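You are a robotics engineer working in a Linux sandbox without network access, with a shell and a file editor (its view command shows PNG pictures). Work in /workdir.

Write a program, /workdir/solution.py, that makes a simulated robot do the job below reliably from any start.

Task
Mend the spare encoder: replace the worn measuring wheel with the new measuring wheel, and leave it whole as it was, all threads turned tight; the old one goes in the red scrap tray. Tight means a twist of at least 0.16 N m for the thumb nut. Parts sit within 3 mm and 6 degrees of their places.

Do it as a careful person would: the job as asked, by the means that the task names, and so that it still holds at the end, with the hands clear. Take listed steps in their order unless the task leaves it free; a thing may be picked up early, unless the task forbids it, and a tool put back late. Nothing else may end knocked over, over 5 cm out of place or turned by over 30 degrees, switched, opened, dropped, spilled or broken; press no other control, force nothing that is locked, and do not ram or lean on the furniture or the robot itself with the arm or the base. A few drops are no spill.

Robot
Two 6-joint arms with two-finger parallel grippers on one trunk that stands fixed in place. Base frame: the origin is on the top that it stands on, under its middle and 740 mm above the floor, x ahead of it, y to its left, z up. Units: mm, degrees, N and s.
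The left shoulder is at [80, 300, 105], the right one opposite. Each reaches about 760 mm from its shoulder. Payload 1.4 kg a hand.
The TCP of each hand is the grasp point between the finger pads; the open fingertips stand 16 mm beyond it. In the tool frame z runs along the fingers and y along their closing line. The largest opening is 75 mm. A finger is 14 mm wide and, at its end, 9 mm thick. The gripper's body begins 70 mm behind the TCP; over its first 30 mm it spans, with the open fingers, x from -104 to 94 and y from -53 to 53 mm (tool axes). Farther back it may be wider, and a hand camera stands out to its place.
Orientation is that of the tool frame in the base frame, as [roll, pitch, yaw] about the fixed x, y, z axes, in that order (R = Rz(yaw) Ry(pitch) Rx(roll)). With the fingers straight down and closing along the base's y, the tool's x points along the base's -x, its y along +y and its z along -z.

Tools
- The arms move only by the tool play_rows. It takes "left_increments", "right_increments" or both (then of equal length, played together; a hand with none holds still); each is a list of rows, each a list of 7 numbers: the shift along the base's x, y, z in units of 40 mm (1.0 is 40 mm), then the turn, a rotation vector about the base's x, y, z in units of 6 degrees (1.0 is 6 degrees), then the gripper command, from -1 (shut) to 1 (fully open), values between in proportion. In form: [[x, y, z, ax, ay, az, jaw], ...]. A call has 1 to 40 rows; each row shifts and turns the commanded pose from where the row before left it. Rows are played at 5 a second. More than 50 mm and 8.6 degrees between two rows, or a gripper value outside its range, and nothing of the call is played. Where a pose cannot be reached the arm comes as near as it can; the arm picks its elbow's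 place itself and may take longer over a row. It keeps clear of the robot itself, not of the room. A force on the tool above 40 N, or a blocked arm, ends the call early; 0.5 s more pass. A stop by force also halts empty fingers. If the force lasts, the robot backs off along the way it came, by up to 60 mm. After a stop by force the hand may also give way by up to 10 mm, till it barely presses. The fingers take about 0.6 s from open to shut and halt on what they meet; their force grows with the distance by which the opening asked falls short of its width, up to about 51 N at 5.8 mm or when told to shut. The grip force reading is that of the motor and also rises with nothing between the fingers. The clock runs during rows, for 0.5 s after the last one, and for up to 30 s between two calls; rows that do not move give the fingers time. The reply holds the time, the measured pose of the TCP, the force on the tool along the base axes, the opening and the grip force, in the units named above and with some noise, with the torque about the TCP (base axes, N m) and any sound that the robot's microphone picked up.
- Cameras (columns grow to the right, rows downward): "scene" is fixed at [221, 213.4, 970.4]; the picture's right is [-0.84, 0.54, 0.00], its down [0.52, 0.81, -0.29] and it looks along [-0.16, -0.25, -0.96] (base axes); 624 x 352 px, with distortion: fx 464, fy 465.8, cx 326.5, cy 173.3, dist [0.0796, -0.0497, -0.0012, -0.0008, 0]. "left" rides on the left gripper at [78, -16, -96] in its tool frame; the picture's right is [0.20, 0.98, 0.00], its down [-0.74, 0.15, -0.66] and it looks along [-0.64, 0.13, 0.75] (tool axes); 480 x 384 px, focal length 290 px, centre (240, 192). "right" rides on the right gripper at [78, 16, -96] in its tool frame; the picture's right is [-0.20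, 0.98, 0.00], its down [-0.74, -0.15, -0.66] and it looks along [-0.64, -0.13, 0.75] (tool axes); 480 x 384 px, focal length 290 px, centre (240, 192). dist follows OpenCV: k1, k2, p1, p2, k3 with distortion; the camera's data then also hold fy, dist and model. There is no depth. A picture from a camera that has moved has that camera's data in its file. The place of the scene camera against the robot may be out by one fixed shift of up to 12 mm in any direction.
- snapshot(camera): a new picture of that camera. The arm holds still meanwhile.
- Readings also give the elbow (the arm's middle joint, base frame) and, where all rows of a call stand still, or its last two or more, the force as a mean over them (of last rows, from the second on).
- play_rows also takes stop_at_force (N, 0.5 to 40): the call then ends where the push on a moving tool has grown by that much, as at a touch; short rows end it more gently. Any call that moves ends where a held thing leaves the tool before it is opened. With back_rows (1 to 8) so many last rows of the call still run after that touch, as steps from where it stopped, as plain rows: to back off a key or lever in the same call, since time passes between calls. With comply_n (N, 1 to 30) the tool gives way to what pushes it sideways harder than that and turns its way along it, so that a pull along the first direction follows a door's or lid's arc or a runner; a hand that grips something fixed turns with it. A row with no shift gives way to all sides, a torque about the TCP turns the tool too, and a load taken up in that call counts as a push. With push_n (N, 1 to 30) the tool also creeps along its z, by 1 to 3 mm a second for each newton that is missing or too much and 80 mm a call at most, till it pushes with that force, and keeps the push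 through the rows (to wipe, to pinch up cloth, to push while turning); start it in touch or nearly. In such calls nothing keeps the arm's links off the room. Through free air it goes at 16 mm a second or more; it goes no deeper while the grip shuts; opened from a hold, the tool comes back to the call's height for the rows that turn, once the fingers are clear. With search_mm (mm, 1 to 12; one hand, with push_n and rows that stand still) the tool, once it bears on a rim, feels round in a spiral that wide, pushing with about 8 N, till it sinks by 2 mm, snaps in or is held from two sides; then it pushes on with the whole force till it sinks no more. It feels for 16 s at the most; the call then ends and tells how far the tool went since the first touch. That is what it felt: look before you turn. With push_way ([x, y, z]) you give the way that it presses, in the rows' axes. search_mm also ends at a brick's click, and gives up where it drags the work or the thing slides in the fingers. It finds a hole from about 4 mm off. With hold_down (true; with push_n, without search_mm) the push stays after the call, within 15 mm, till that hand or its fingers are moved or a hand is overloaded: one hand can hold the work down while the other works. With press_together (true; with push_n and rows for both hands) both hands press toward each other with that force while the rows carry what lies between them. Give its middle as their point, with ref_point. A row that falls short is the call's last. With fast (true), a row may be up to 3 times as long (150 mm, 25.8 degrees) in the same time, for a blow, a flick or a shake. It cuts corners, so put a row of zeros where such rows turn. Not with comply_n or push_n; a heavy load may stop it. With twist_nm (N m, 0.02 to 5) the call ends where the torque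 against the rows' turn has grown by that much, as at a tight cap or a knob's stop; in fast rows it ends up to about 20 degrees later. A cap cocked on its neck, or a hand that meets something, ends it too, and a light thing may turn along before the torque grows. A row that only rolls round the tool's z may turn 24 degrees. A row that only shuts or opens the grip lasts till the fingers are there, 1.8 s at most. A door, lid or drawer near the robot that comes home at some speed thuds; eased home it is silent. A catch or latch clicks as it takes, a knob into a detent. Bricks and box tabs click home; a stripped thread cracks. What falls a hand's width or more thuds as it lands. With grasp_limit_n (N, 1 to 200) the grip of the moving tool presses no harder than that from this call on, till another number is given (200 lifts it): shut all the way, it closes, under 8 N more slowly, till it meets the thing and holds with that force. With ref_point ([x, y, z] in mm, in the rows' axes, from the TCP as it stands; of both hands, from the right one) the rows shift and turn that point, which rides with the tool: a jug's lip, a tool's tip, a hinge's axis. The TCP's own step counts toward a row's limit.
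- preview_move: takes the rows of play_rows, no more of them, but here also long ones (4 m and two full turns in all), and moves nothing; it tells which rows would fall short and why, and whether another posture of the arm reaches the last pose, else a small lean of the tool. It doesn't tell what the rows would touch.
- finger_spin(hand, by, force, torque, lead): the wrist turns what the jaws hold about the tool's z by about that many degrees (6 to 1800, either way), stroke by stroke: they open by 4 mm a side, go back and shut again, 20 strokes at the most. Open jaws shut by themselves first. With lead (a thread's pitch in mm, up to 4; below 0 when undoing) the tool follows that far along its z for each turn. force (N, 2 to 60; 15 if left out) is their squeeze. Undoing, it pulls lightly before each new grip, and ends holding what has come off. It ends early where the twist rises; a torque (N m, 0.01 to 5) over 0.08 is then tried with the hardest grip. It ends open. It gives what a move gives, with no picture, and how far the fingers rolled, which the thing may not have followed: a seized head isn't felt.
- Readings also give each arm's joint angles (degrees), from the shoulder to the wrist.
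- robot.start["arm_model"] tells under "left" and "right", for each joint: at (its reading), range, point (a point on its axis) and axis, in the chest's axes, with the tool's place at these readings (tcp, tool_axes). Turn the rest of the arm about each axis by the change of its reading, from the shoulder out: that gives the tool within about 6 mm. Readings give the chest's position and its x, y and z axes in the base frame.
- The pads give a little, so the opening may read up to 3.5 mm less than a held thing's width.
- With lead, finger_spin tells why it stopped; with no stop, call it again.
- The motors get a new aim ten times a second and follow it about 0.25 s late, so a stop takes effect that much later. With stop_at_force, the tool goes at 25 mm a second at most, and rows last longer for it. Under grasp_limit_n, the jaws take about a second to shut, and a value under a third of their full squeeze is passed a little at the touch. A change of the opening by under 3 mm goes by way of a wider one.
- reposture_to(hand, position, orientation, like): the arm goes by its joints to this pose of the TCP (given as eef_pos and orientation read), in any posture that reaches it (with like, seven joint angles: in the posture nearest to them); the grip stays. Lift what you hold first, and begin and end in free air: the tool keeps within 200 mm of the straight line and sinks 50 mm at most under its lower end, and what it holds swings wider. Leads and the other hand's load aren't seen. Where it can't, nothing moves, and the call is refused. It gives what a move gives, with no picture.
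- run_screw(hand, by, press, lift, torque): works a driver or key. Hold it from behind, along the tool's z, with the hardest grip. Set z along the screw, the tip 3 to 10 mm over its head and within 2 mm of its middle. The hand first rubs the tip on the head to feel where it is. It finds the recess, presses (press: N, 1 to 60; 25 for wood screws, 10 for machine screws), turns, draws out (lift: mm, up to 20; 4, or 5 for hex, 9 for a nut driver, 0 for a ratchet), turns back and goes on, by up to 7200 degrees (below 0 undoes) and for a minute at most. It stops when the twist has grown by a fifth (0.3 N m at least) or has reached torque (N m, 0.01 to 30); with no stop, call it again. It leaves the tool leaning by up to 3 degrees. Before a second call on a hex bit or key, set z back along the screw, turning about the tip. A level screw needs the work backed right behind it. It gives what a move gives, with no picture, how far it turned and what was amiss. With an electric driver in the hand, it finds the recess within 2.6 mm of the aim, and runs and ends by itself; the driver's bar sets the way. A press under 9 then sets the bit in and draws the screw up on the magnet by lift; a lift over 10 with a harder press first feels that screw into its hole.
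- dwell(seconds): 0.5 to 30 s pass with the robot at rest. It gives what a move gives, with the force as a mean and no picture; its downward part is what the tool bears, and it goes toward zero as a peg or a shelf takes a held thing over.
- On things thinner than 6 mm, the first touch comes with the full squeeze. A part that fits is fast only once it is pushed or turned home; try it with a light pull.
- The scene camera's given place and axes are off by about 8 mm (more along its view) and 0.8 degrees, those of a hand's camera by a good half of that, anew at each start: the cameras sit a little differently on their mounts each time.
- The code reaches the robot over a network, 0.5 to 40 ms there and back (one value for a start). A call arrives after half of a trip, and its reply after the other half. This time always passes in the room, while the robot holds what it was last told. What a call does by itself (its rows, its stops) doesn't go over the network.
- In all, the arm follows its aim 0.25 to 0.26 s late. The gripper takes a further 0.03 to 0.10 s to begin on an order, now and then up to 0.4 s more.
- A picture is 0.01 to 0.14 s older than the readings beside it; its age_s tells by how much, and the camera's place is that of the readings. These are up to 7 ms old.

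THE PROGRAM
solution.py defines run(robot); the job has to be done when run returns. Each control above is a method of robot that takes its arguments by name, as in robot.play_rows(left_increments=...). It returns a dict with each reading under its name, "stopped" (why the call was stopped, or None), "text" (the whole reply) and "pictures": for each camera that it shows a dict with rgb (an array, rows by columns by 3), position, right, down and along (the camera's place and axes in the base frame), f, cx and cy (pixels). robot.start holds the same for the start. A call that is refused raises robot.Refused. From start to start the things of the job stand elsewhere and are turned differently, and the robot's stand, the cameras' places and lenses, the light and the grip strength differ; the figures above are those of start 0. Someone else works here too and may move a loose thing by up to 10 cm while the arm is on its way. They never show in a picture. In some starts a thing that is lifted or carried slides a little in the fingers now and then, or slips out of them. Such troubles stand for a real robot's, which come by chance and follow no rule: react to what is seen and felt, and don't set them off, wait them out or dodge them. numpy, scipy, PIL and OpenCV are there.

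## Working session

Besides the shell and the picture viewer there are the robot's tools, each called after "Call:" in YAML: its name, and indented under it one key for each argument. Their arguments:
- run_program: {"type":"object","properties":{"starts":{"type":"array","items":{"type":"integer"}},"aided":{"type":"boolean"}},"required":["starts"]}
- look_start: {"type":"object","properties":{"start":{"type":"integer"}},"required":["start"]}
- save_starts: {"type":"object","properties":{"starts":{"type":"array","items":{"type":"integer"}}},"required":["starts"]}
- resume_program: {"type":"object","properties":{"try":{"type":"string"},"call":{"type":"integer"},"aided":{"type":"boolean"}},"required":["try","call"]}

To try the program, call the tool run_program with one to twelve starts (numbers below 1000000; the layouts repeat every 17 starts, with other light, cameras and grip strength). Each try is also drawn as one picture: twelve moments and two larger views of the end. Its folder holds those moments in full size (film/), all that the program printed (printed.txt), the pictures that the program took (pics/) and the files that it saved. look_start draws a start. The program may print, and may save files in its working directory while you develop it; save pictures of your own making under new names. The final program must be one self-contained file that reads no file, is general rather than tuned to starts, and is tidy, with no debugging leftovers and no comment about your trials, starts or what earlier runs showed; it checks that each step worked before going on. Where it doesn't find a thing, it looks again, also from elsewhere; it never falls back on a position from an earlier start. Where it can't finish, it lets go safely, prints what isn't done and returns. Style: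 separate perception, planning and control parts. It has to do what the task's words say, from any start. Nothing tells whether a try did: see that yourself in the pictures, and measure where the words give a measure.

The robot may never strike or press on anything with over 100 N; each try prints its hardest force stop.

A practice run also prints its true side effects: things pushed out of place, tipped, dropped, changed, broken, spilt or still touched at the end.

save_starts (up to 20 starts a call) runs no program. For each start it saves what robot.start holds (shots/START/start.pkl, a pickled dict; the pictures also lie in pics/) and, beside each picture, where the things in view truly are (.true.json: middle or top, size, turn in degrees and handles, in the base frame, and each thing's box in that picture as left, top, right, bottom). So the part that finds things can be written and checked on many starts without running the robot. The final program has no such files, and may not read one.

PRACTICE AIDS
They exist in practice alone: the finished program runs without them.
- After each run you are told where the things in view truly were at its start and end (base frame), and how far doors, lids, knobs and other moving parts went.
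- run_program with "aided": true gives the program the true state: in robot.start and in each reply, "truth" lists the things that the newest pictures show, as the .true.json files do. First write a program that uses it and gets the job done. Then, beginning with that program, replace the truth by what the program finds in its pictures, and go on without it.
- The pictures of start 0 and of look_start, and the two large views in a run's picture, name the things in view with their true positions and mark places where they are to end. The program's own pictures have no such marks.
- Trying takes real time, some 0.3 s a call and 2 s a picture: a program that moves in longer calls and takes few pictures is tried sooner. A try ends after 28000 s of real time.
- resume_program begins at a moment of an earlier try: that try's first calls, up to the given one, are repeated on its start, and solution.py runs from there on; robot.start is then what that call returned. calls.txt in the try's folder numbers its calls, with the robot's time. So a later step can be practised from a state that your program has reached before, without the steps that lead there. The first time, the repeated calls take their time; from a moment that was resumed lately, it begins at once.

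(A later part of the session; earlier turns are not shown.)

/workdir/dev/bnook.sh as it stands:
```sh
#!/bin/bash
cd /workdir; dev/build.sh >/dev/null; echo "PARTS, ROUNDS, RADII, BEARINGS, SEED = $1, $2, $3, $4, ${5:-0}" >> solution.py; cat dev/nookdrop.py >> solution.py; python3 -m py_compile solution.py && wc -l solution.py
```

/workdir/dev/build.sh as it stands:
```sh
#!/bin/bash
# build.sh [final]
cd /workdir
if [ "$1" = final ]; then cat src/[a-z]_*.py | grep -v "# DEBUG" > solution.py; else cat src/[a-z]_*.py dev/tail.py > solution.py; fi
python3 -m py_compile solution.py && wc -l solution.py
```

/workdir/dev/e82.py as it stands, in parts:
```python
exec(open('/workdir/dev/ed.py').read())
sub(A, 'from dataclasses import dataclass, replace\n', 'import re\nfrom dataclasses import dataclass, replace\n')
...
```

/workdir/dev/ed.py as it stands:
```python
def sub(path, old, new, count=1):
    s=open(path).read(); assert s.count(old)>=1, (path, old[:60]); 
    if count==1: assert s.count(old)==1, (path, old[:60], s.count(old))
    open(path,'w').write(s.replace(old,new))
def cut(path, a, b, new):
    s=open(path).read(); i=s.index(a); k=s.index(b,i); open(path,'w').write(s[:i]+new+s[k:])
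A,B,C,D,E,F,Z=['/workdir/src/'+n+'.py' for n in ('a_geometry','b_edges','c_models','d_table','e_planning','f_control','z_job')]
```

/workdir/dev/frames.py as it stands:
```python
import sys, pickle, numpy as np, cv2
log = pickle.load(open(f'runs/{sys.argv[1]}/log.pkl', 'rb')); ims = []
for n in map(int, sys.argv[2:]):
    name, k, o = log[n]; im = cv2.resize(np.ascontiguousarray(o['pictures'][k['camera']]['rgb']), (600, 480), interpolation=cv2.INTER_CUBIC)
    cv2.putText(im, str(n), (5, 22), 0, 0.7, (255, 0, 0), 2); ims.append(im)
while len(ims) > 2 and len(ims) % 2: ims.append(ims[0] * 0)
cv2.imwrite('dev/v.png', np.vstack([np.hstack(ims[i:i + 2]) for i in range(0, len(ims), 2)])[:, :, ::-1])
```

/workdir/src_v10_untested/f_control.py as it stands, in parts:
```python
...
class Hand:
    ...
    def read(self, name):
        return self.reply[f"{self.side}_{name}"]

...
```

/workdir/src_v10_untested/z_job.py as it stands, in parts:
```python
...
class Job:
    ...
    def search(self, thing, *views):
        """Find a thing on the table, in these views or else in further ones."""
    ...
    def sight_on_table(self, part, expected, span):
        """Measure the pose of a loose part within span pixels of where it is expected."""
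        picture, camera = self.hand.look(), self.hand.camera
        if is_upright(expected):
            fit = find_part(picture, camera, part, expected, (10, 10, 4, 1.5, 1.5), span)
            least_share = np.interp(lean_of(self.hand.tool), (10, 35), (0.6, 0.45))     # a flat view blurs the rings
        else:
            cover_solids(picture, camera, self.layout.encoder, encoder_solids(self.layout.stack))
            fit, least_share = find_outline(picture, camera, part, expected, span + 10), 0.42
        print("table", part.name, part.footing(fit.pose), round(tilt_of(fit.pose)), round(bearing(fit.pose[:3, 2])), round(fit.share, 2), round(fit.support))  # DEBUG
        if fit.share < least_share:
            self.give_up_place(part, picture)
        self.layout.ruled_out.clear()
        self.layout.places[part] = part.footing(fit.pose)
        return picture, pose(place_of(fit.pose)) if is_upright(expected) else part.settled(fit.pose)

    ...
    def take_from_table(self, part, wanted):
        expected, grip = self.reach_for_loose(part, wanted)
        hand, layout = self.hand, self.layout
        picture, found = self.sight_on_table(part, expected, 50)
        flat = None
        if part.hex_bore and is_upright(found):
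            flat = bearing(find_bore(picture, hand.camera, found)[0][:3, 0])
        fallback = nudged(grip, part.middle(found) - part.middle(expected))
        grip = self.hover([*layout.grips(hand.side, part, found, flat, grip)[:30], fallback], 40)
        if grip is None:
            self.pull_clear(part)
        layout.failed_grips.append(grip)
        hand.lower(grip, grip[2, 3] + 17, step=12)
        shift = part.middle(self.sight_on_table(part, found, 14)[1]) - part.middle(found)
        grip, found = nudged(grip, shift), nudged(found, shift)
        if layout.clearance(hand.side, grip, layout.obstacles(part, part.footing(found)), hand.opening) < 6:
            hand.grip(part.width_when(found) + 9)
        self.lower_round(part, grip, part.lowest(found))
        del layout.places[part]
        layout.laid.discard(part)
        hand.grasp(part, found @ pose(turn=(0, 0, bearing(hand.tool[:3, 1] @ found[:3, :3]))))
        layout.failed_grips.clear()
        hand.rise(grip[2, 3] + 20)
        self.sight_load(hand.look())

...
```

```bash
cd /workdir && cat src/b_edges.py src/d_table.py
```

```text
# =====================================================================================
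# Perception: pictures, and fitting a model's edges to them
# =====================================================================================

class Picture:
    """An undistorted picture with the channels in which edges are sought."""

    def __init__(self, data):
        self.focal = np.array([data["f"], data.get("fy", data["f"])], float)
        self.centre = np.array([data["cx"], data["cy"]], float) - 0.5
        self.stated_pose = pose_from_axes(data["position"], data["right"], data["down"], data["along"])
        rgb = np.ascontiguousarray(data["rgb"], np.uint8)
        if data.get("dist") is not None:
            lens = np.diag([*self.focal, 1.0])
            lens[:2, 2] = self.centre
            rgb = cv2.undistort(rgb, lens, np.asarray(data["dist"], float))
        self.rgb = rgb.astype(np.float32)
        self.size = np.array(rgb.shape[1::-1])
        grey = self.rgb.mean(2)
        red, green, blue = self.rgb.transpose(2, 0, 1)
        self.channels = {"light": 2.5 * grey / np.percentile(grey, 75), "shade": np.log(grey + 10),
                         "blue": 2 * np.log((blue + 8) / (red + 8)), "gold": 2 * (green - blue) / (grey + 10)}
        self.covered = np.zeros(grey.shape, bool)
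        self.backdrop = None        # an earlier picture from the same place
        self._slopes = {}

    def project(self, points):
        """Pixels of points given in the camera's frame."""
        return points[..., :2] / np.maximum(points[..., 2:], 1.0) * self.focal + self.centre

    def shows(self, pixels):
        inside = ((pixels > 3) & (pixels < self.size - 4)).all(-1)
        column, row = np.moveaxis(np.clip(pixels, 0, self.size - 1).astype(int), -1, 0)
        return inside & ~self.covered[row, column]

    def cover(self, points, margin=4):
        """Mark as hidden the convex outline of points given in the camera's frame."""
        if points[:, 2].max() < 30:
            return
        mask = np.zeros(self.covered.shape, np.uint8)
        hull = cv2.convexHull(np.clip(self.project(points), -2000, 2000).round().astype(np.int32))
        cv2.fillConvexPoly(mask, hull, 1)
        cv2.polylines(mask, [hull], True, 1, 2 * margin)
        self.covered |= mask > 0

    def sample(self, channel, pixels):
        return map_coordinates(self.channels[channel], [pixels[..., 1], pixels[..., 0]], order=1, mode="nearest")

    def slopes(self, channel, blur):
        """How a blurred channel rises to the right and downwards."""
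        if (channel, blur) not in self._slopes:
            smooth = cv2.GaussianBlur(self.channels[channel], (0, 0), blur)
            self._slopes[channel, blur] = np.gradient(smooth)[::-1]
        return self._slopes[channel, blur]


@dataclass
class Edge:
    """Points on a model's edge.  The channel rises (sign 1), falls (-1) or just changes (0) outwards."""
    points: np.ndarray
    along: np.ndarray
    outward: np.ndarray
    channel: str
    sign: int

    def only(self, keep):
        return Edge(self.points[keep], self.along[keep], self.outward[keep], self.channel, self.sign)

    def in_picture(self, picture, in_camera):
        """The points' pixels and the edge's outward normals there."""
        pixels, ahead, outside = (picture.project(carry(in_camera, self.points + 0.1 * step))
                                  for step in (0, self.along, self.outward))
        normals = (ahead - pixels)[:, ::-1] * [1, -1]
        normals /= np.linalg.norm(normals, axis=1, keepdims=True) + 1e-12
        return pixels, normals * np.sign(((outside - pixels) * normals).sum(1, keepdims=True))


def line_edge(start, end, outward, count, channel, sign, trim=0.1):
    start, end = np.asarray(start, float), np.asarray(end, float)
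    points = start + np.linspace(trim, 1 - trim, count)[:, None] * (end - start)
    along = np.tile((end - start) / length(end - start), (count, 1))
    return Edge(points, along, np.tile(np.asarray(outward, float), (count, 1)), channel, sign)


def ring_edge(eye, radius, height, side, channel, sign, count=48, middle=(0, 0)):
    """A level circle: its "near" or "far" half as seen from the eye, or "all" of it."""
    angles = np.arange(count) * 360 / count
    outward = direction(angles)
    edge = Edge(outward * radius + [*middle, height], direction(angles + 90), outward, channel, sign)
    facing = outward[:, :2] @ (eye[:2] - middle) - radius
    return edge.only({"near": facing > 0, "far": facing <= 0, "all": np.ones(count, bool)}[side])


def outline_edges(eye, radius, foot, top, channel, sign):
    """The outline of an upright cylinder, wherever the eye is."""
    edges = []
    for height, facing in ((top, 1), (foot, -1)):
        side = "far" if (eye[2] - height) * facing > 0 else "near"
        edges.append(ring_edge(eye, radius, height, side, channel, sign, int(1.5 * radius) + 16))
        edges[-1].outward[:, 2] = facing
    if length(eye[:2]) > radius:
        grazing = np.degrees(np.arccos(radius / length(eye[:2])))
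        for outward in direction(bearing(eye) + np.array([-grazing, grazing])):
            ends = [radius * outward + [0, 0, height] for height in (foot, top)]
            edges.append(line_edge(*ends, outward, 3, channel, sign, 0.2))
    return edges


def tyre_edges(eye, radius, height, half_width):
    """Both borders of the near half of a dark, round band."""
    ring = ring_edge(eye, radius, height, "near", "shade", 1, 60)
    across = np.cross(ring.along, eye - ring.points)
    across /= np.linalg.norm(across, axis=1, keepdims=True)
    return [replace(ring, points=ring.points + half_width * way, outward=way) for way in (across, -across)]


def behind_cylinders(points, eye, cylinders, margin=1.5):
    """Which points are hidden by upright cylinders (radius, foot, top) on the z axis, their own apart."""
    sight = eye - points
    closest = -(points[:, :2] * sight[:, :2]).sum(1) / (sight[:, :2] ** 2).sum(1)
    spread = np.linalg.norm(points[:, :2], axis=1)
    hidden = np.zeros(len(points), bool)
    for radius, foot, top in cylinders:
        enter, leave = np.sort([(level - points[:, 2]) / (sight[:, 2] + 1e-9) for level in (foot, top)], axis=0).clip(0)
        nearest = points[:, :2] + np.clip(closest, enter, leave)[:, None] * sight[:, :2]
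        own = (spread < radius + margin) & (points[:, 2] > foot - 1) & (points[:, 2] < top + 1)
        hidden |= ~own & (leave * np.abs(sight[:, 2]) > 1) & (np.linalg.norm(nearest, axis=1) < radius + margin)
    return hidden


def cylinder_points(radius, foot, top):
    ring = direction(np.arange(0, 360, 15.0)) * radius
    return np.vstack([ring + [0, 0, foot], ring + [0, 0, top]])


def strongest_steps(picture, edge, pixels, normals, reach):
    """Along each normal: the offset and the strength of the best step of the edge's kind."""
    offsets = np.arange(-reach - 1.5, reach + 1.51, 0.5)
    line = pixels[:, None] + offsets[:, None] * normals[:, None]
    sideways = (normals[:, ::-1] * [1, -1])[:, None]
    profile = np.mean([picture.sample(edge.channel, line + k * sideways) for k in (-1, 0, 1)], 0)
    slope = (profile[:, 4:] + profile[:, 3:-1] - profile[:, 1:-3] - profile[:, :-4]) / 2
    slope = slope * edge.sign if edge.sign else np.abs(slope)
    before, here, after, offsets = slope[:, :-2], slope[:, 1:-1], slope[:, 2:], offsets[3:-3]
    merit = here * (here >= before) * (here >= after) * np.exp(-0.5 * (offsets / reach) ** 2)
    best = np.arange(len(pixels)), merit.argmax(1)
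    bend = np.minimum(before[best] - 2 * here[best] + after[best], -1e-6)
    return offsets[best[1]] + 0.25 * (before[best] - after[best]) / bend, np.where(merit[best] > 0, here[best], 0)


@dataclass
class Fit:
    """A fitted pose, the share of the visible model points that lie on an edge, and their number."""
    pose: np.ndarray
    share: float
    support: float

    @property
    def majority(self):
        """By how many the points on an edge outnumber the others."""
        return self.support * (2 - 1 / max(self.share, 0.01))


def visible_edges(picture, model, in_camera):
    """(edge, pixels, normals) for what the picture can show of a model."""
    found = []
    for edge in model(place_of(inverse(in_camera))):
        pixels, normals = edge.in_picture(picture, in_camera)
        keep = picture.shows(pixels)
        if keep.any():
            found.append((edge.only(keep), pixels[keep], normals[keep]))
    return found


def fit_model(picture, camera, model, start, doubt, reaches=(8, 5, 3, 2, 1.5), expected=None, pivot=None):
    """Pose of a model (a function from the eye's place to edges) that lays it on the picture's edges.

    All poses share one frame.  The doubt says, for each shift and each turn about the pivot,
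    how far the model may be from where it is expected.
    """
    expected = start if expected is None else expected
    pivot = place_of(expected) if pivot is None else pivot
    to_camera, stiffness = inverse(camera), 1 / np.asarray(doubt, float) ** 2
    state = difference(pose(pivot), start @ inverse(expected) @ pose(pivot))

    def placed(change):
        return nudged(expected, change[:3], change[3:], pivot)

    misses, shown = np.zeros(0), 0
    for reach in reaches:
        matches, shown = [np.zeros((0, 7))], 0
        for edge, pixels, normals in visible_edges(picture, model, to_camera @ placed(state)):
            offsets, strengths = strongest_steps(picture, edge, pixels, normals, reach)
            matches.append(np.c_[edge.points, pixels + normals * offsets[:, None], normals][strengths > 0.08])
            shown += len(pixels)
        points, targets, normals = np.split(np.vstack(matches), [3, 5], axis=1)

        def gaps(change):
            return ((picture.project(carry(to_camera @ placed(change), points)) - targets) * normals).sum(1)

        misses = gaps(state)
        slopes = np.stack([(gaps(state + 0.01 * step) - misses) / 0.01 for step in np.eye(6)], 1)
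        scale, step = reach / 4, np.zeros(6)
        for _ in range(6):
            weights = 1 / (scale ** 2 + (misses + slopes @ step) ** 2) / 2
            normal_matrix = slopes.T @ (slopes * weights[:, None]) + np.diag(stiffness)
            step = -np.linalg.solve(normal_matrix, slopes.T @ (weights * misses) + stiffness * state)
        state = state + step
        misses = gaps(state)
    support = int((np.abs(misses) < 0.7).sum())
    return Fit(placed(state), support / max(shown, 1), support)


def agreement(picture, camera, model, place, tolerance, full_step):
    """For each visible point of a model, from 0 to 1, how clearly an edge runs there."""
    steps = [strongest_steps(picture, *seen, 2.5 * tolerance)
             for seen in visible_edges(picture, model, inverse(camera) @ place)]
    return np.concatenate([np.zeros(0)] + [np.minimum(strength / full_step, 1) * np.exp(-(offset / tolerance) ** 2)
                                           for offset, strength in steps])


def swing_onto_edges(picture, camera, model, start, span, blur=2.5):
    """The model swung about the camera, by up to span pixels, to where its edges answer best."""
    shifts = np.stack(np.meshgrid(*[np.arange(-span, span + 1, 2)] * 2), -1).reshape(-1, 1, 2)
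    score = -2e-4 * (shifts[:, 0] ** 2).sum(1) / span
    seen = visible_edges(picture, model, inverse(camera) @ start)
    if not seen:
        return start
    for edge, pixels, normals in seen:
        column, row = np.moveaxis(np.clip(pixels + shifts, 0, picture.size - 1).round().astype(int), -1, 0)
        right, down = picture.slopes(edge.channel, blur)
        slope = right[row, column] * normals[:, 0] + down[row, column] * normals[:, 1]
        slope = slope * edge.sign if edge.sign else np.abs(slope) / 2
        score = score + (np.tanh(slope / 0.08) * picture.shows(pixels + shifts)).sum(1)
    middle = np.vstack([pixels for _, pixels, _ in seen]).mean(0)
    old, new = (camera[:3, :3] @ np.r_[(pixel - picture.centre) / picture.focal, 1]
                for pixel in (middle, middle + shifts[score.argmax(), 0]))
    turn = np.degrees(np.cross(old, new) / length(old) / length(new))
    return nudged(start, turn=turn, pivot=place_of(camera))


# =====================================================================================
# Perception: searching the table top by colour, with any camera
# =====================================================================================

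class TopView:
    """A picture redrawn as a map of a level plane, its colours taken relative to the table's."""
    CELL = 2.0
    GRID = np.stack(np.meshgrid(np.arange(-90, 500, CELL), np.arange(-420, 420, CELL), indexing="ij"), -1)

    def __init__(self, picture, camera, height):
        points = carry(inverse(camera), np.dstack([self.GRID, np.full(self.GRID.shape[:2], height)]))
        pixels = picture.project(points).astype(np.float32)
        steep = np.linalg.norm(self.GRID - camera[:2, 3], axis=-1) < 1.7 * (camera[2, 3] - height)
        self.known = picture.shows(pixels) & (points[..., 2] > 0) & steep
        rgb = cv2.remap(picture.rgb, pixels[..., 0], pixels[..., 1], cv2.INTER_LINEAR) + 8
        middle = self.known & (np.abs(self.GRID - (170, 0)) < (200, 330)).all(-1)
        samples = rgb[middle] if middle.any() else rgb.reshape(-1, 3)
        table = np.median(samples[samples.sum(1) >= np.median(samples.sum(1))], 0)
        self.tints, self.fixtures_show = np.log(rgb / table), picture.backdrop is None
        if not self.fixtures_show:
            self._wipe_fixtures(TopView(picture.backdrop, camera, height))
        red, green, blue = self.tints.transpose(2, 0, 1)
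        self.light, self.redness, self.blueness, self.goldness = np.exp(green), red - green, blue - red, green - blue

    def _wipe_fixtures(self, earlier):
        """Give the table's colour to all that an earlier view shows alike."""
        alike = np.abs(cv2.blur(self.tints - earlier.tints, (3, 3))).max(-1) < 0.15
        self.tints[alike & earlier.known & ~earlier.table_coloured(0.8, 0.03)] = 0

    def likeness(self, colour):
        """For each cell, from 0 to 1, how well it has this colour."""
        def between(values, low, high):
            return np.clip((values - low) / (high - low), 0, 1)

        plain = between(self.redness, 0.4, 0.2) * between(self.blueness, 0.45, 0.3) * between(self.goldness, 0.6, 0.3)
        lit = between(self.light, 0.3, 0.45)
        return {"red": between(self.redness, 0.4, 0.7),
                "blue": between(self.blueness, 0.25, 0.45) * between(self.redness, -0.08, -0.2),
                "brass": between(self.goldness, 0.25, 0.55) * between(self.redness, 0.7, 0.45),
                "black": between(self.light, 0.6, 0.4) * plain,
                "steel": between(self.blueness, 0.03, 0.11) * plain * lit,
                "dull": between(self.light, 0.9, 0.7) * plain * between(self.light, 0.15, 0.3)}[colour]

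    def table_coloured(self, least_light, tint):
        untinted = (np.abs(self.blueness) < tint) & (np.abs(self.redness) < tint + 0.02)
        return self.known & (self.light > least_light) & untinted

    def room(self):
        """For each cell, how far the table round it is seen to be bare."""
        bare = cv2.medianBlur(np.pad(self.table_coloured(0.6, 0.08).astype(np.uint8), 3), 5)
        return cv2.distanceTransform(bare, cv2.DIST_L2, 5)[3:-3, 3:-3] * self.CELL

    def _mean(self, values, window):
        """Mean over the known cells of a window round each cell, and the share of it that is known."""
        window = window.astype(np.float32) / window.sum()
        total, known = (cv2.filter2D((layer * self.known).astype(np.float32), -1, window,
                                     borderType=cv2.BORDER_CONSTANT) for layer in (values, 1.0))
        return total / np.maximum(known, 0.05), known

    def _offsets(self, reach):
        cells = np.arange(-int(reach / self.CELL), int(reach / self.CELL) + 1) * self.CELL
        return np.stack(np.meshgrid(cells, cells, indexing="ij"), -1)

    def _patch_score(self, likeness, patch, border):
        inside, seen = self._mean(likeness, patch)
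        return (inside - 1.5 * self._mean(likeness, border)[0]) * np.clip(seen / 0.6, 0, 1)

    def _peak(self, score, radius):
        peak = self.GRID[np.unravel_index(score.argmax(), score.shape)]
        top = (score > 0.95 * score.max()) & (np.linalg.norm(self.GRID - peak, axis=-1) < radius)
        return np.r_[self.GRID[top].mean(0), 0.0]

    def spot(self, thing, weight):
        """The place that looks most like this thing lying on the table, or None."""
        spread = np.linalg.norm(self._offsets(1.5 * thing.radius + 8), axis=-1)
        border = (spread > 1.25 * thing.radius + 2) & (spread < 1.5 * thing.radius + 8)
        score = self._patch_score(self.likeness(thing.colour), spread < 0.9 * thing.radius, border) * weight
        if thing is not TRAY:
            ground = self.table_coloured(0.35, 0.08) | (self.likeness("red") + self.likeness("blue") > 0.5)
            score *= np.clip((np.prod(self._mean(ground, border), axis=0) - 0.15) / 0.2, 0, 1)
        self.best = float(score.max())  # DEBUG
        return self._peak(score, thing.radius) if score.max() > (0.35 if self.fixtures_show else 0.2) else None

    def robot_place(self, feet):
        """Where the base frame lies on this map, judged by the grey inner ends of the arms' foot plates."""
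        offsets, total = self._offsets(50), 0.0
        for foot in feet:
            inward = -np.sign(foot[1])
            beyond = np.maximum(np.abs(offsets[..., 0]) - FOOT_PLATE_HALF[0], inward * offsets[..., 1])
            near_end = inward * offsets[..., 1] > -24
            score = self._patch_score(self.likeness("dull"), near_end & (beyond < 0) & (beyond > -10),
                                      near_end & (beyond > 0) & (beyond < 10))
            end = (foot[:2] + (0, inward * FOOT_PLATE_HALF[1]) + self._offsets(40) - self.GRID[0, 0]) / self.CELL
            total = total + map_coordinates(score.clip(0), np.moveaxis(end, -1, 0), order=1)
        print("robot", round(total.max(), 2))  # DEBUG
        return np.r_[self._offsets(40)[total > 0.95 * total.max()].mean(0), 0.0] if total.max() > 0.5 else np.zeros(3)

    def plate(self):
        """Pose of the encoder's blue plate, or None."""
        offsets, blue, scores = self._offsets(100), self.likeness("blue"), {}
        for angle in range(-90, 90, 2):
            beyond = (np.abs(offsets @ pose(turn=(0, 0, angle))[:2, :2]) - PLATE_HALF).max(-1)
            patch = (beyond < 0) & (np.linalg.norm(offsets, axis=-1) > 45)
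            scores[angle] = self._patch_score(blue, patch, (beyond > 0) & (beyond < 12))
        angle = max(scores, key=lambda angle: scores[angle].max())
        return pose(self._peak(scores[angle], 10), (0, 0, angle)) if scores[angle].max() > 0.35 else None
```

```bash
cd /workdir && python3 dev/frames.py 059_start410 492 498 507 510
```

```text
(no output)
```

View /workdir/dev/v.png

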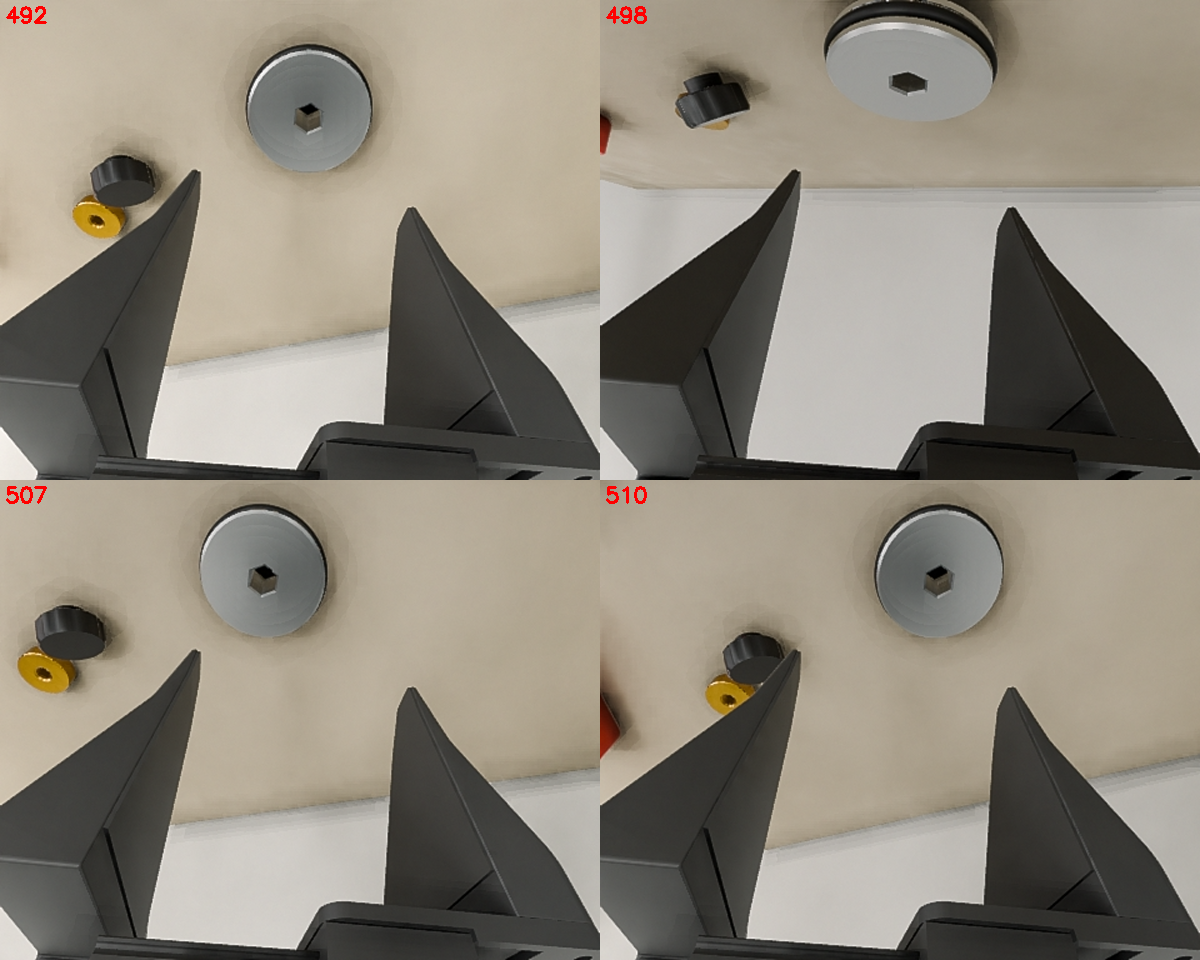

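```bash
cd /workdir && cat > dev/t90.py <<'E'
import glob, re, numpy as np
key = {'new wheel': 'new m', 'worn wheel': 'worn ', 'washer': 'clamp', 'thumb nut': 'thumb'}
rows = []
for f in sorted(glob.glob('runs/0[3-9]*/trace.txt')):
    L = open(f).read().split('\n'); origin = None
    for i, l in enumerate(L):
        m = re.match(r'## encoder \[(.*?)\] \[(.*?)\]', l)
        if m: origin = np.array(m[2].split(), float); enc = np.array(m[1].split(), float)
        m = re.match(r'## table (.*?) \[(.*?)\] (\d+) (-?\d+) ([\d.]+) (-?\d+)', l)
        if m and int(m[3]) > 15 and origin is not None:
            t = re.search(re.escape(key[m[1]]) + r' \[(.*?)\] y(-?\d+) t(\d+)', L[i - 1])
            err = None
            if t: err = (np.linalg.norm(np.array(t[1].split(','), float)[:2] - (np.array(m[2].split(), float) - enc + [130, 30, 0])[:2]).round(), int(t[3]))
            rows.append((float(m[5]), m[1], int(m[3]), int(m[6]), err, f.split('/')[1], L[i - 1].split()[0]))
print(len(rows), np.percentile([r[0] for r in rows], [5, 10, 25, 50, 75]))
for r in sorted(rows, key=lambda r: r[0]):
    if r[0] < 0.47: print(r)
E
python3 dev/t90.py
```

```text
124 [0.383 0.42  0.54  0.61  0.68 ]
(0.13, 'new wheel', 90, -14, (np.float64(87.0), 180), '058_start410', '115')
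(0.18, 'washer', 30, -3, (np.float64(95.0), 180), '043_start380', '596')
(0.29, 'new wheel', 176, -1, (np.float64(44.0), 180), '058_start410', '2201')
(0.34, 'worn wheel', 83, 2, (np.float64(62.0), 6), '046_start414', '315')
(0.38, 'new wheel', 178, 9, (np.float64(12.0), 180), '059_start410', '722')
(0.38, 'new wheel', 178, 9, (np.float64(13.0), 180), '059_start410', '785')
(0.38, 'new wheel', 178, 10, (np.float64(13.0), 180), '059_start410', '822')
(0.4, 'new wheel', 176, 8, (np.float64(9.0), 180), '058_start424', '326')
(0.4, 'new wheel', 178, 11, (np.float64(13.0), 180), '059_start410', '765')
(0.41, 'new wheel', 92, 17, (np.float64(1.0), 90), '058_start408', '159')
(0.41, 'new wheel', 178, 12, (np.float64(13.0), 180), '059_start410', '498')
(0.41, 'new wheel', 179, 12, (np.float64(12.0), 180), '059_start410', '519')
(0.42, 'new wheel', 178, 10, (np.float64(9.0), 180), '058_start409', '420')
(0.42, 'new wheel', 177, 13, (np.float64(13.0), 180), '059_start410', '705')
(0.42, 'new wheel', 177, 13, (np.float64(14.0), 180), '059_start410', '745')
(0.42, 'new wheel', 177, 13, (np.float64(13.0), 180), '059_start410', '805')
(0.44, 'new wheel', 179, 9, (np.float64(7.0), 180), '058_start410', '328')
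(0.44, 'new wheel', 179, 19, None, '059_start424', '1241')
(0.45, 'new wheel', 90, 14, (np.float64(4.0), 90), '058_start409', '194')
(0.45, 'new wheel', 180, 19, (np.float64(11.0), 180), '059_start410', '875')
(0.46, 'new wheel', 179, 14, (np.float64(5.0), 180), '058_start409', '414')
(0.46, 'new wheel', 179, 11, (np.float64(6.0), 180), '058_start410', '2220')
```

```bash
cd /workdir && grep -v "^[0-9]* preview" runs/059_start424/trace.txt | sed -n '/Dropped new wheel \[101.4/,$p' | grep "^##" | cut -c1-150 | head -120; grep -c "^[0-9]* preview" runs/059_start424/trace.txt; tail -1 runs/059_start424/printed.txt
```

```text
## Dropped new wheel [101.4  53.3   0. ] -> ([64, 71, 13], 177)
## fix [16.9 19.2 -5.4  2.2  0.4  0.6] 0.95 73
## spindle new wheel [ 0.1  0.1 -1.7 -2.   1.   0. ] 0.2 16
## spot new wheel [78.6 79.4  0. ] 0.92
## hover left [ 96.6  69.6 116.4] heading 56 lean -10 rank 0
## spot new wheel [79. 82.  0.] 0.88
## hover left [100.1 120.9 109.6] heading -37 lean 22 rank 0
## spot new wheel [70.3 65.4  0. ] 0.77
## lying new wheel [(48, 171, 64), (43, 177, -162), (40, 174, 103), (39, 175, -94), (39, 170, -86), (39, 168, -78), (38, 151, -5)] [75.  81.  -2.1] [n
## lying new wheel [(94, 177, -4), (89, 177, -7), (86, 177, -6), (86, 177, -15), (85, 177, -17), (85, 177, -16), (84, 176, -12)] [77.9 75.9 -3. ] [np.
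## hover left [82.8 80.7 22.4] heading -47 lean 43 rank 4
## table new wheel [75.7 79.6 -2. ] 177 9 0.61 42
## hover left [80.6 84.4 23.3] heading -47 lean 43 rank 3
## table new wheel [74.3 81.5 -4.2] 176 29 0.61 43
## miss [ -3.4   8.4 -38.3   2.4  -0.1   0.1] 7.3
## Setback: the fingers did not get down to the new wheel.
## hover left [ 92.2  71.4 112.2] heading 56 lean -10 rank 0
## spot new wheel [81.1 82.2  0. ] 0.89
## hover left [101.9 121.3 109.6] heading -37 lean 22 rank 0
## spot new wheel [69.7 65.8  0. ] 0.77
## lying new wheel [(50, 172, 53), (47, 173, 64), (47, 169, 41), (46, 178, -2), (41, 166, -64), (41, 176, -43), (38, 168, -70)] [76.9 80.8 -2.4] [np.f
## lying new wheel [(96, 177, 2), (93, 177, 4), (91, 177, 8), (91, 177, -4), (87, 177, -14), (85, 177, -3), (85, 176, -8)] [77.2 77.  -2.7] [np.float6
## hover left [83.1 78.6 23.2] heading -78 lean 38 rank 18
## table new wheel [75.6 81.8 -4.8] 177 21 0.61 42
## hover left [80.9 83.2 21.6] heading -77 lean 33 rank 9
## table new wheel [75.  81.5 -4.9] 176 21 0.55 35
## miss [ 3.6  3.  -4.1  1.2 -0.9  0.4] 7.9
## Setback: the fingers did not get down to the new wheel.
## hover left [ 92.9  71.4 111.5] heading 56 lean -10 rank 0
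## spot new wheel [79.4 83.2  0. ] 0.9
## hover left [100.5 122.2 109.6] heading -37 lean 22 rank 0
## spot new wheel [71.1 67.9  0. ] 0.77
## lying new wheel [(46, 171, 62), (43, 177, -101), (42, 169, -72), (41, 177, -155), (40, 171, -89), (39, 176, 90), (39, 149, -9)] [76.1 82.5 -2.3] [n
## lying new wheel [(93, 177, 8), (90, 177, 1), (87, 177, -4), (87, 177, 1), (86, 177, 7), (84, 177, -2), (83, 176, 7)] [78.3 78.4 -3. ] [np.float64(0
## hover left [76.9 78.4 24.9] heading 89 lean 8 rank 26
## table new wheel [76.  77.8 -1.8] 175 -148 0.49 15
## hover left [74.7 77.8 26.1] heading 90 lean 8 rank 10
## table new wheel [74.9 77.7 -0.8] 175 -143 0.48 14
## miss [-10.3   5.3 -36.9   2.    2.1  -1.5] -9.4
## Setback: the fingers did not get down to the new wheel.
## hover left [ 96.7 116.2 108.8] heading -37 lean 22 rank 0
## spot new wheel [68.  66.1  0. ] 0.76
## hover left [111.   76.7 109.6] heading -86 lean 22 rank 1
## spot new wheel [67.9 75.9  0. ] 0.58
## lying new wheel [(39, 177, -4), (38, 178, -13), (21, 170, 180), (15, 91, -113), (14, 92, -113), (9, 100, -123), (9, 100, -124)] [75.5 77.3 -1.8] [n
## lying new wheel [(91, 176, 12), (90, 176, 12), (73, 177, 12), (12, 94, -13), (9, 139, -136), (8, 92, -116), (6, 92, -114)] [77.  80.1 -2.7] [np.flo
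## hover left [81.9 84.9 22.6] heading -47 lean 43 rank 25
## table new wheel [76.1 79.4 -0.5] 177 4 0.65 47
## hover left [80.9 84.3 24.8] heading -47 lean 43 rank 10
## table new wheel [76.7 82.7 -4.1] 176 27 0.62 42
## miss [  5.8  -0.4 -27.   -0.1  -1.6  -0. ] 9.6
## Setback: the fingers did not get down to the new wheel.
## hover left [ 94.6  72.8 112.3] heading 56 lean -10 rank 0
## spot new wheel [78.5 83.2  0. ] 0.91
## hover left [ 99.7 122.1 109.6] heading -37 lean 22 rank 0
## spot new wheel [69.9 65.2  0. ] 0.76
## lying new wheel [(51, 175, 3), (51, 174, 19), (50, 173, 25), (49, 174, -56), (44, 170, -62), (41, 176, 46), (38, 167, -17)] [75.6 82.5 -2.7] [np.fl
## lying new wheel [(96, 177, -12), (95, 177, -11), (95, 177, -10), (91, 176, -16), (87, 176, -18), (85, 177, -10), (82, 176, -13)] [76.9 77.  -2.5] [
## hover right [ 78.5  83.2 118.2] heading -105 lean 0 rank 4
## spot new wheel [77.1 79.1  0. ] 0.93
## hover right [139.2  42.4  98.4] heading 71 lean 22 rank 5
## spot new wheel None 0.34
## lying new wheel [(48, 175, 31), (48, 175, 30), (48, 175, 35), (47, 175, 20), (44, 174, 13), (38, 173, 16), (36, 173, -18)] [71.7 82.6  5.3] [np.flo
## lying new wheel [(59, 176, 44), (59, 177, 46), (59, 177, 48), (58, 176, 41), (54, 176, 37), (49, 176, 37), (47, 176, 22)] [70.8 84.6 -4.3] [np.floa
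## hover left [ 95.1  69.2 116.4] heading 56 lean -10 rank 0
## spot new wheel [78.5 83.6  0. ] 0.92
## hover left [ 99.7 122.5 109.6] heading -37 lean 22 rank 0
## spot new wheel [71.3 65.7  0. ] 0.77
## lying new wheel [(51, 172, 41), (49, 175, 2), (47, 174, 57), (43, 170, -62), (42, 174, -71), (38, 145, -9), (37, 179, 36)] [75.9 82.9 -3.1] [np.flo
## lying new wheel [(94, 177, -5), (93, 177, 0), (91, 177, -3), (88, 177, -10), (87, 177, -10), (80, 177, 0), (79, 176, -7)] [77.4 77.3 -2.6] [np.floa
## hover left [80.3 82.6 39.8] heading -31 lean 22 rank 36
## table new wheel [73.3 77.9 -1.3] 177 -8 0.59 38
## hooked [-0.4  1.7 -1.3  0.4 -0.2  0.2] 13.5 [-1.   0.3  0. ]
## Setback: the new wheel had first to be drawn out of a corner.
## hover left [ 95.4 116.3 108.3] heading -37 lean 22 rank 0
## spot new wheel [70.7 67.5  0. ] 0.77
## hover left [ 88.4  57.1 116.4] heading 56 lean -10 rank 0
## spot new wheel [78.6 83.4  0. ] 0.92
## lying new wheel [(43, 177, -4), (16, 174, -156), (15, 96, -117), (10, 99, -130), (9, 160, -140), (8, 155, -80), (6, 105, -130)] [77.4 77.4 -2.9] [n
## lying new wheel [(88, 175, 7), (62, 176, -16), (42, 163, -68), (41, 167, -120), (-3, 93, -121), (-4, 143, -129), (-4, 134, -107)] [75.2 81.8 -2.2] 
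## hover right [ 70.7  67.5 118.2] heading -105 lean 0 rank 2
## spot new wheel [77.4 80.5  0. ] 0.93
## hover right [127.8  29.   98.4] heading 54 lean 22 rank 26
## spot new wheel [68.8 94.8  0. ] 0.79
## lying new wheel [(42, 174, 29), (42, 174, 26), (41, 175, 10), (41, 174, 41), (39, 173, 22), (35, 172, 2), (30, 170, -30)] [71.2 82.4  4.8] [np.floa
## lying new wheel [(61, 176, 31), (61, 176, 29), (60, 176, 28), (59, 176, 32), (57, 175, 31), (54, 176, 25), (48, 176, 20)] [72.1 85.6 -3.7] [np.floa
## hover left [ 95.3  70.6 116.4] heading 56 lean -10 rank 0
## spot new wheel [79.2 82.9  0. ] 0.91
## hover left [100.3 121.8 109.6] heading -37 lean 22 rank 0
## spot new wheel [71.9 68.5  0. ] 0.78
## lying new wheel [(50, 175, 34), (49, 173, 37), (49, 177, -24), (47, 172, -79), (46, 169, 33), (45, 177, -110), (38, 164, -33)] [76.4 82.6 -2.1] [np
## lying new wheel [(92, 177, 1), (91, 177, 2), (90, 177, 7), (90, 177, -3), (88, 177, 0), (88, 176, 4), (81, 176, -9)] [78.5 77.9 -3.3] [np.float64(0
## hover left [79.4 83.9 37.7] heading 108 lean -11 rank 1
## table new wheel [77.3 81.2  5.1] 175 2 0.75 31
## hooked [ 0.8  5.1  1.4  1.6 -0.   0.5] 7.7 [-1.   0.3  0. ]
## Setback: the new wheel had first to be drawn out of a corner.
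## hover left [ 71.  127.8 114.7] heading -37 lean 22 rank 0
## spot new wheel [69.5 55.6  0. ] 0.68
## hover left [106.4 117.5  98.4] heading -41 lean 22 rank 0
## spot new wheel [70.3 53.7  0. ] 0.69
## hover left [113.2  64.7 109.6] heading -85 lean 22 rank 1
## spot new wheel [61.7 58.2  0. ] 0.56
## lying new wheel [(41, 179, -165), (41, 178, -145), (28, 170, -162), (22, 2, 16), (17, 89, -121), (14, 91, -119), (14, 90, -24)] [75.4 62.3 -2.8] [n
## lying new wheel [(66, 179, -180), (65, 179, 138), (51, 178, -149), (14, 8, -27), (14, 148, -101), (11, 89, -125), (7, 92, -120)] [71.7 64.6 -5.5] [
## hover right [140.   35.6  98.4] heading 87 lean 22 rank 0
## spot new wheel None 0.26
## hover right [ 70.3  53.7 118.2] heading -105 lean 0 rank 1
## spot new wheel [74.2 64.2  0. ] 0.9
## lying new wheel [(6, 92, 70), (4, 92, 67), (-2, 41, -135), (-3, 122, 135), (-4, 106, 89), (-4, 94, -37), (-4, 28, -141)] [73.6 37.7  2.9] [np.float
## spot new wheel [77. 73.  0.] 0.79
## Setback: the new wheel is not where it was.
## hover left [ 98.5 111.7 109.6] heading -36 lean 22 rank 0
## spot new wheel [87.5 63.   0. ] 0.39
## hover left [102.8  49.4 116.4] heading 42 lean -10 rank 0
## spot new wheel [77.8 72.8  0. ] 0.76
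## lying new wheel [(39, 178, -172), (38, 178, 173), (38, 179, -108), (38, 178, -170), (18, 97, -117), (17, 97, -116), (11, 168, -74)] [73.3 62.5 -1.8
## lying new wheel [(89, 179, -29), (88, 179, -8), (88, 179, -13), (87, 179, -9), (52, 173, -57), (36, 155, -83), (5, 99, -115)] [73.5 66.5 -1.7] [np.
## hover right [ 87.5  63.  118.2] heading -105 lean 0 rank 4
## spot new wheel [73. 74.  0.] 0.76
## hover right [135.4  38.   98.4] heading 71 lean 22 rank 6
3178
Recovered new wheel attempts 10 time 728 calls 2188
```

```bash
cd /workdir && cat > dev/e90.py <<'E'
exec(open('/workdir/dev/ed.py').read())
sub(Z, "span + 10), 0.42", "span + 10), 0.35")
sub(Z, """        picture, found = self.sight_on_table(part, expected, 50)
        flat = None
""", """        layout.failed_grips.append(grip)        # until it has worked
        picture, found = self.sight_on_table(part, expected, 50)
        layout.failed_grips.pop()
        flat = None
""")
E
python3 dev/e90.py && dev/bnook.sh "(WASHER, NUT)" 2 "(15, 70)" "(110, 190)"
```

```text
2107 solution.py
```

Call:
run_program:
  starts: [424,409,411,413]
  aided: true

```text
start 424: the program ran to its end; ended at 922 s after 962 calls; force stops 0; side effects: none; picture: runs/060_start424/film.png
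truly, at the start (base frame, mm): new measuring wheel middle [45.0, 153.0, 12.0], turned -36.0 degrees; clamp washer middle [130.0, 30.0, 95.0], turned -90.0 degrees; thumb nut middle [130.0, 30.0, 111.0], turned -90.0 degrees; worn measuring wheel middle [130.0, 30.0, 78.0], turned -90.0 degrees; red scrap tray top [167.0, -160.0, 4.0], turned -97.0 degrees; scrap tray middle [167.0, -160.0, 14.0], turned -97.0 degrees
truly, at the end (base frame, mm): new measuring wheel middle [45.0, 153.0, 12.0], turned -36.0 degrees; clamp washer middle [48.0, -253.0, 5.0], turned 11.0 degrees; thumb nut middle [205.0, 146.0, 11.0], turned -5.0 degrees; worn measuring wheel middle [178.0, -166.0, 16.0], turned -130.0 degrees; red scrap tray top [167.0, -160.0, 4.0], turned -97.0 degrees; scrap tray middle [167.0, -160.0, 14.0], turned -97.0 degrees
Setback: the washer slipped out of the fingers.
Dropped washer [111.7  34.2   0. ] -> ([48, -253, 5], 180)
Setback: the washer is nowhere to be seen.
Setback: the washer is nowhere to be seen.
Setback: the washer is nowhere to be seen.
Setback: the washer is nowhere to be seen.
Setback: the washer is nowhere to be seen.
Setback: the washer is nowhere to be seen.
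Setback: the washer is nowhere to be seen.
Setback: the washer is nowhere to be seen.
Setback: the washer is nowhere to be seen.
Setback: the washer is nowhere to be seen.
Setback: the washer is nowhere to be seen.
Setback: the washer is nowhere to be seen.
LOST washer ([48, -253, 5], 180)

start 409: the program ran to its end; ended at 988 s after 1208 calls; force stops 0; side effects: none; picture: runs/060_start409/film.png
truly, at the start (base frame, mm): new measuring wheel middle [198.0, 184.0, 12.0], turned -65.0 degrees; thumb nut middle [130.0, 30.0, 111.0], turned -90.0 degrees; worn measuring wheel middle [130.0, 30.0, 78.0], turned -90.0 degrees; red scrap tray top [190.0, -190.0, 4.0], turned -103.0 degrees; scrap tray middle [190.0, -190.0, 14.0], turned -103.0 degrees
truly, at the end (base frame, mm): new measuring wheel middle [198.0, 184.0, 12.0], turned -65.0 degrees; clamp washer middle [0.0, 374.0, 5.0], turned -176.0 degrees; thumb nut middle [259.0, 90.0, 11.0], turned -33.0 degrees; worn measuring wheel middle [197.0, -201.0, 16.0], turned -154.0 degrees; red scrap tray top [190.0, -190.0, 4.0], turned -103.0 degrees; scrap tray middle [190.0, -190.0, 14.0], turned -103.0 degrees
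Dropped washer [114.4  64.7   0. ] -> ([101, 161, 5], 180)
Setback: the fingers did not get down to the washer.
Recovered washer attempts 2 time 87 calls 347
Dropped washer [104.6  58.3   0. ] -> ([0, 374, 5], 180)
Setback: the washer is nowhere to be seen.
Setback: the washer is nowhere to be seen.
Setback: the washer is nowhere to be seen.
Setback: the washer is nowhere to be seen.
Setback: the washer is nowhere to be seen.
Setback: the washer is nowhere to be seen.
Setback: the washer is nowhere to be seen.
Setback: the washer is nowhere to be seen.
Setback: the washer is nowhere to be seen.
Setback: the washer is nowhere to be seen.
Setback: the washer is nowhere to be seen.
Setback: the washer is nowhere to be seen.
LOST washer ([0, 374, 5], 180)

start 411: the program ran to its end; ended at 917 s after 917 calls; force stops 0; side effects: none; picture: runs/060_start411/film.png
truly, at the start (base frame, mm): new measuring wheel middle [-1.0, 140.0, 12.0], turned -55.0 degrees; thumb nut middle [130.0, 30.0, 111.0], turned -90.0 degrees; worn measuring wheel middle [130.0, 30.0, 78.0], turned -90.0 degrees; red scrap tray top [108.0, -138.0, 4.0], turned -98.0 degrees; scrap tray middle [108.0, -138.0, 14.0], turned -98.0 degrees
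truly, at the end (base frame, mm): new measuring wheel middle [-1.0, 140.0, 12.0], turned -55.0 degrees; clamp washer middle [-32.0, 252.0, 5.0], turned 132.0 degrees; thumb nut middle [202.0, 152.0, 11.0], turned -6.0 degrees; worn measuring wheel middle [111.0, -141.0, 16.0], turned -122.0 degrees; red scrap tray top [108.0, -138.0, 4.0], turned -98.0 degrees; scrap tray middle [108.0, -138.0, 14.0], turned -98.0 degrees
Dropped washer [107.3  52.6   0. ] -> ([-32, 252, 5], 0)
Setback: the right arm did not get through (out of reach).
Setback: the washer is nowhere to be seen.
Setback: the washer is nowhere to be seen.
Setback: the washer is nowhere to be seen.
Setback: the washer is nowhere to be seen.
Setback: the washer is nowhere to be seen.
Setback: the washer is nowhere to be seen.
Setback: the washer is nowhere to be seen.
Setback: the washer is nowhere to be seen.
Setback: the washer is nowhere to be seen.
Setback: the washer is nowhere to be seen.
Setback: the washer is nowhere to be seen.
LOST washer ([-32, 252, 5], 0)

start 413: the program ran to its end; ended at 998 s after 1857 calls; force stops 0; side effects: none; picture: runs/060_start413/film.png
truly, at the start (base frame, mm): new measuring wheel middle [142.0, 167.0, 12.0], turned -43.0 degrees; thumb nut middle [130.0, 30.0, 111.0], turned -90.0 degrees; worn measuring wheel middle [130.0, 30.0, 78.0], turned -90.0 degrees; red scrap tray top [239.0, -124.0, 4.0], turned -70.0 degrees; scrap tray middle [239.0, -124.0, 14.0], turned -70.0 degrees
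truly, at the end (base frame, mm): new measuring wheel middle [142.0, 167.0, 12.0], turned -43.0 degrees; clamp washer middle [28.0, 214.0, 5.0], turned -121.0 degrees; thumb nut middle [233.0, 117.0, 11.0], turned -13.0 degrees; worn measuring wheel middle [246.0, -122.0, 16.0], turned -106.0 degrees; red scrap tray top [239.0, -124.0, 4.0], turned -70.0 degrees; scrap tray middle [239.0, -124.0, 14.0], turned -70.0 degrees
Dropped washer [104.  65.   0.] -> ([28, 214, 5], 180)
Setback: what looks like the washer lies out of reach.
Setback: what looks like the washer lies out of reach.
Setback: the washer is nowhere to be seen.
Setback: the right arm did not get through (stopped in row 39 (right hand): the arm was blocked (arm near the robot's body); the commanded pose is now the measured one).
Setback: the right arm did not get through (out of reach).
Setback: what looks like the washer lies out of reach.
Setback: the washer is nowhere to be seen.
Setback: what looks like the washer lies out of reach.
Setback: the washer is nowhere to be seen.
Setback: what looks like the washer lies out of reach.
Setback: the washer is nowhere to be seen.
Setback: what looks like the washer lies out of reach.
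LOST washer ([28, 214, 5], 180)
```

```bash
cd /workdir && cat dev/binj.sh dev/inject.py; cat dev/drops.py | head -40
```

```text
#!/bin/bash
cd /workdir; dev/build.sh >/dev/null; echo "N_DROPS, TILTED = $1, $2" >> solution.py; cat dev/inject.py >> solution.py; python3 -m py_compile solution.py && wc -l solution.py

# practice drops: the fingers are opened on the way
import random as _random
_travel = Hand.travel; _plan = {}
def _dropping_travel(self, route):
    if not _plan:
        _random.seed(int(self.robot.start['pictures']['scene']['rgb'].sum()))
        _plan['x'] = 0
        for p in _random.sample([NUT, WASHER, WORN_WHEEL, NEW_WHEEL, NUT], N_DROPS): _plan[p] = [_random.choice((0, 0, 1)), _random.random() < TILTED]
        print('Plan', {getattr(p, 'name', p): v for p, v in _plan.items()})
    if self.load in _plan and length(place_of(route[-1]) - place_of(self.tool)) > 60:
        _plan[self.load][0] -= 1
        if _plan[self.load][0] == -1:
            self.lag = None; steps = self._steps(route, 150); k = _random.randint(1, len(steps) - 1)
            if _plan[self.load][1]:
                k = max(range(len(steps)), key=lambda i: -abs(length(place_of(steps[i][0])[:2] - (150, 30)) - 90))
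                self.play(steps[:k + 1]); h = bearing(place_of(self.tool) - self.foot)
                self.move(tool_pose(place_of(self.tool) * [1, 1, 0] + [0, 0, 150], h, 20), tool_pose(place_of(self.tool) * [1, 1, 0] + [0, 0, 150], h, _random.uniform(45, 90)))
                part, self.load = self.load, None; self.grip(75); self.robot.dwell(seconds=2)
                self.move(tool_pose(place_of(self.tool), h, 15)); self.load = part; print('Drop tilted', part.name); self.grip(SHUT)
            else:
                part, self.load = self.load, None; print('Drop', part.name, place_of(steps[k][0]))
                self.play(steps[:k] + [(s, self.opening + 14) for s, _ in steps[k:k + 2]]); self.robot.dwell(seconds=1); self.load = part; self.grip(SHUT)
    return _travel(self, route)
Hand.travel = _dropping_travel

def _job(robot):
    import random
    job = Job(robot); job.survey(); lay = job.layout; data = []
    random.seed(int(1000 * lay.encoder[0, 3]))
    def truth(o, part):
        key = {'thumb nut': 'thumb', 'washer': 'clamp', 'worn wheel': 'worn', 'new wheel': 'new'}[part.name]
        t = [x for x in o['truth'] if x['name'].startswith(key)]
        return t[0] if t else None
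    try:
        for k, part in enumerate((NEW_WHEEL, NUT, WASHER, WORN_WHEEL)):
            try:
                job.take(part, job.fitter); hand = job.hand
                mode = random.choice((0, 1, 1, 2))
                where = lay.on_axis(0) + ([150, 120, 0], [110, 60, 0], [120, 0, 0], [170, -10, 0])[k]
                h = bearing(where - lay.foot(hand.side))
                if mode == 0:
                    where = lay.on_axis(0) + random.uniform(45, 80) * direction(random.uniform(-70, 70))
                    job.go(tool_pose(where + [0, 0, 150], bearing(where - lay.foot(hand.side)), 12))
                else:
                    job.go(tool_pose(where + [0, 0, 130], h, 12))
                    hand.move(tool_pose(where + [0, 0, 150], h, random.uniform(60, 95) if mode == 1 else random.uniform(25, 60)))
                hand.load = None; hand.grip(opening_for(part)); robot.dwell(seconds=3)
                hand.move(tool_pose(place_of(hand.tool) * [1, 1, 0] + [0, 0, 160], heading_of(hand.tool), 12))
                job.visit_encoder()
                job.go_to_rest()
                o = robot.snapshot(camera='scene'); t = truth(o, part)
                print('Dropped', part.name, mode, t and (t['centre'], t['tilt']))
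                sp, sc = job.scene_view()
                data.append(dict(kind='scene', part=part.name, data=o['pictures']['scene'], covered=sp.covered, truth=t, all=o['truth'], encoder=lay.encoder, origin=lay.origin))
                if not t or t['centre'][2] < -20: continue
                c = np.array(t['centre']) + lay.on_axis(0) - [130, 30, 0]
                for turn in (0, 45, -45):
                    h = bearing(c - lay.foot(hand.side)) + turn
                    view = tool_pose(c + [0, 0, 62], h, 8)
                    view[2, 3] = max(view[2, 3], lay.safe_height(c, 16) - 25)
                    if clearance(view, 75, lay.obstacles(part, c)) > 8 and job.route(view):
                        job.go(view); o = robot.snapshot(camera=hand.side)
                        data.append(dict(kind='hand', part=part.name, data=o['pictures'][hand.side], camera=hand.camera, mount=hand.mount, opening=hand.opening,
                                         truth=truth(o, part) or t, encoder=lay.encoder, stack=[(p.name, z) for p, z in lay.stack]))
```

```bash
cd /workdir && dev/binj.sh 3 0.0
```

```text
2099 solution.py
```

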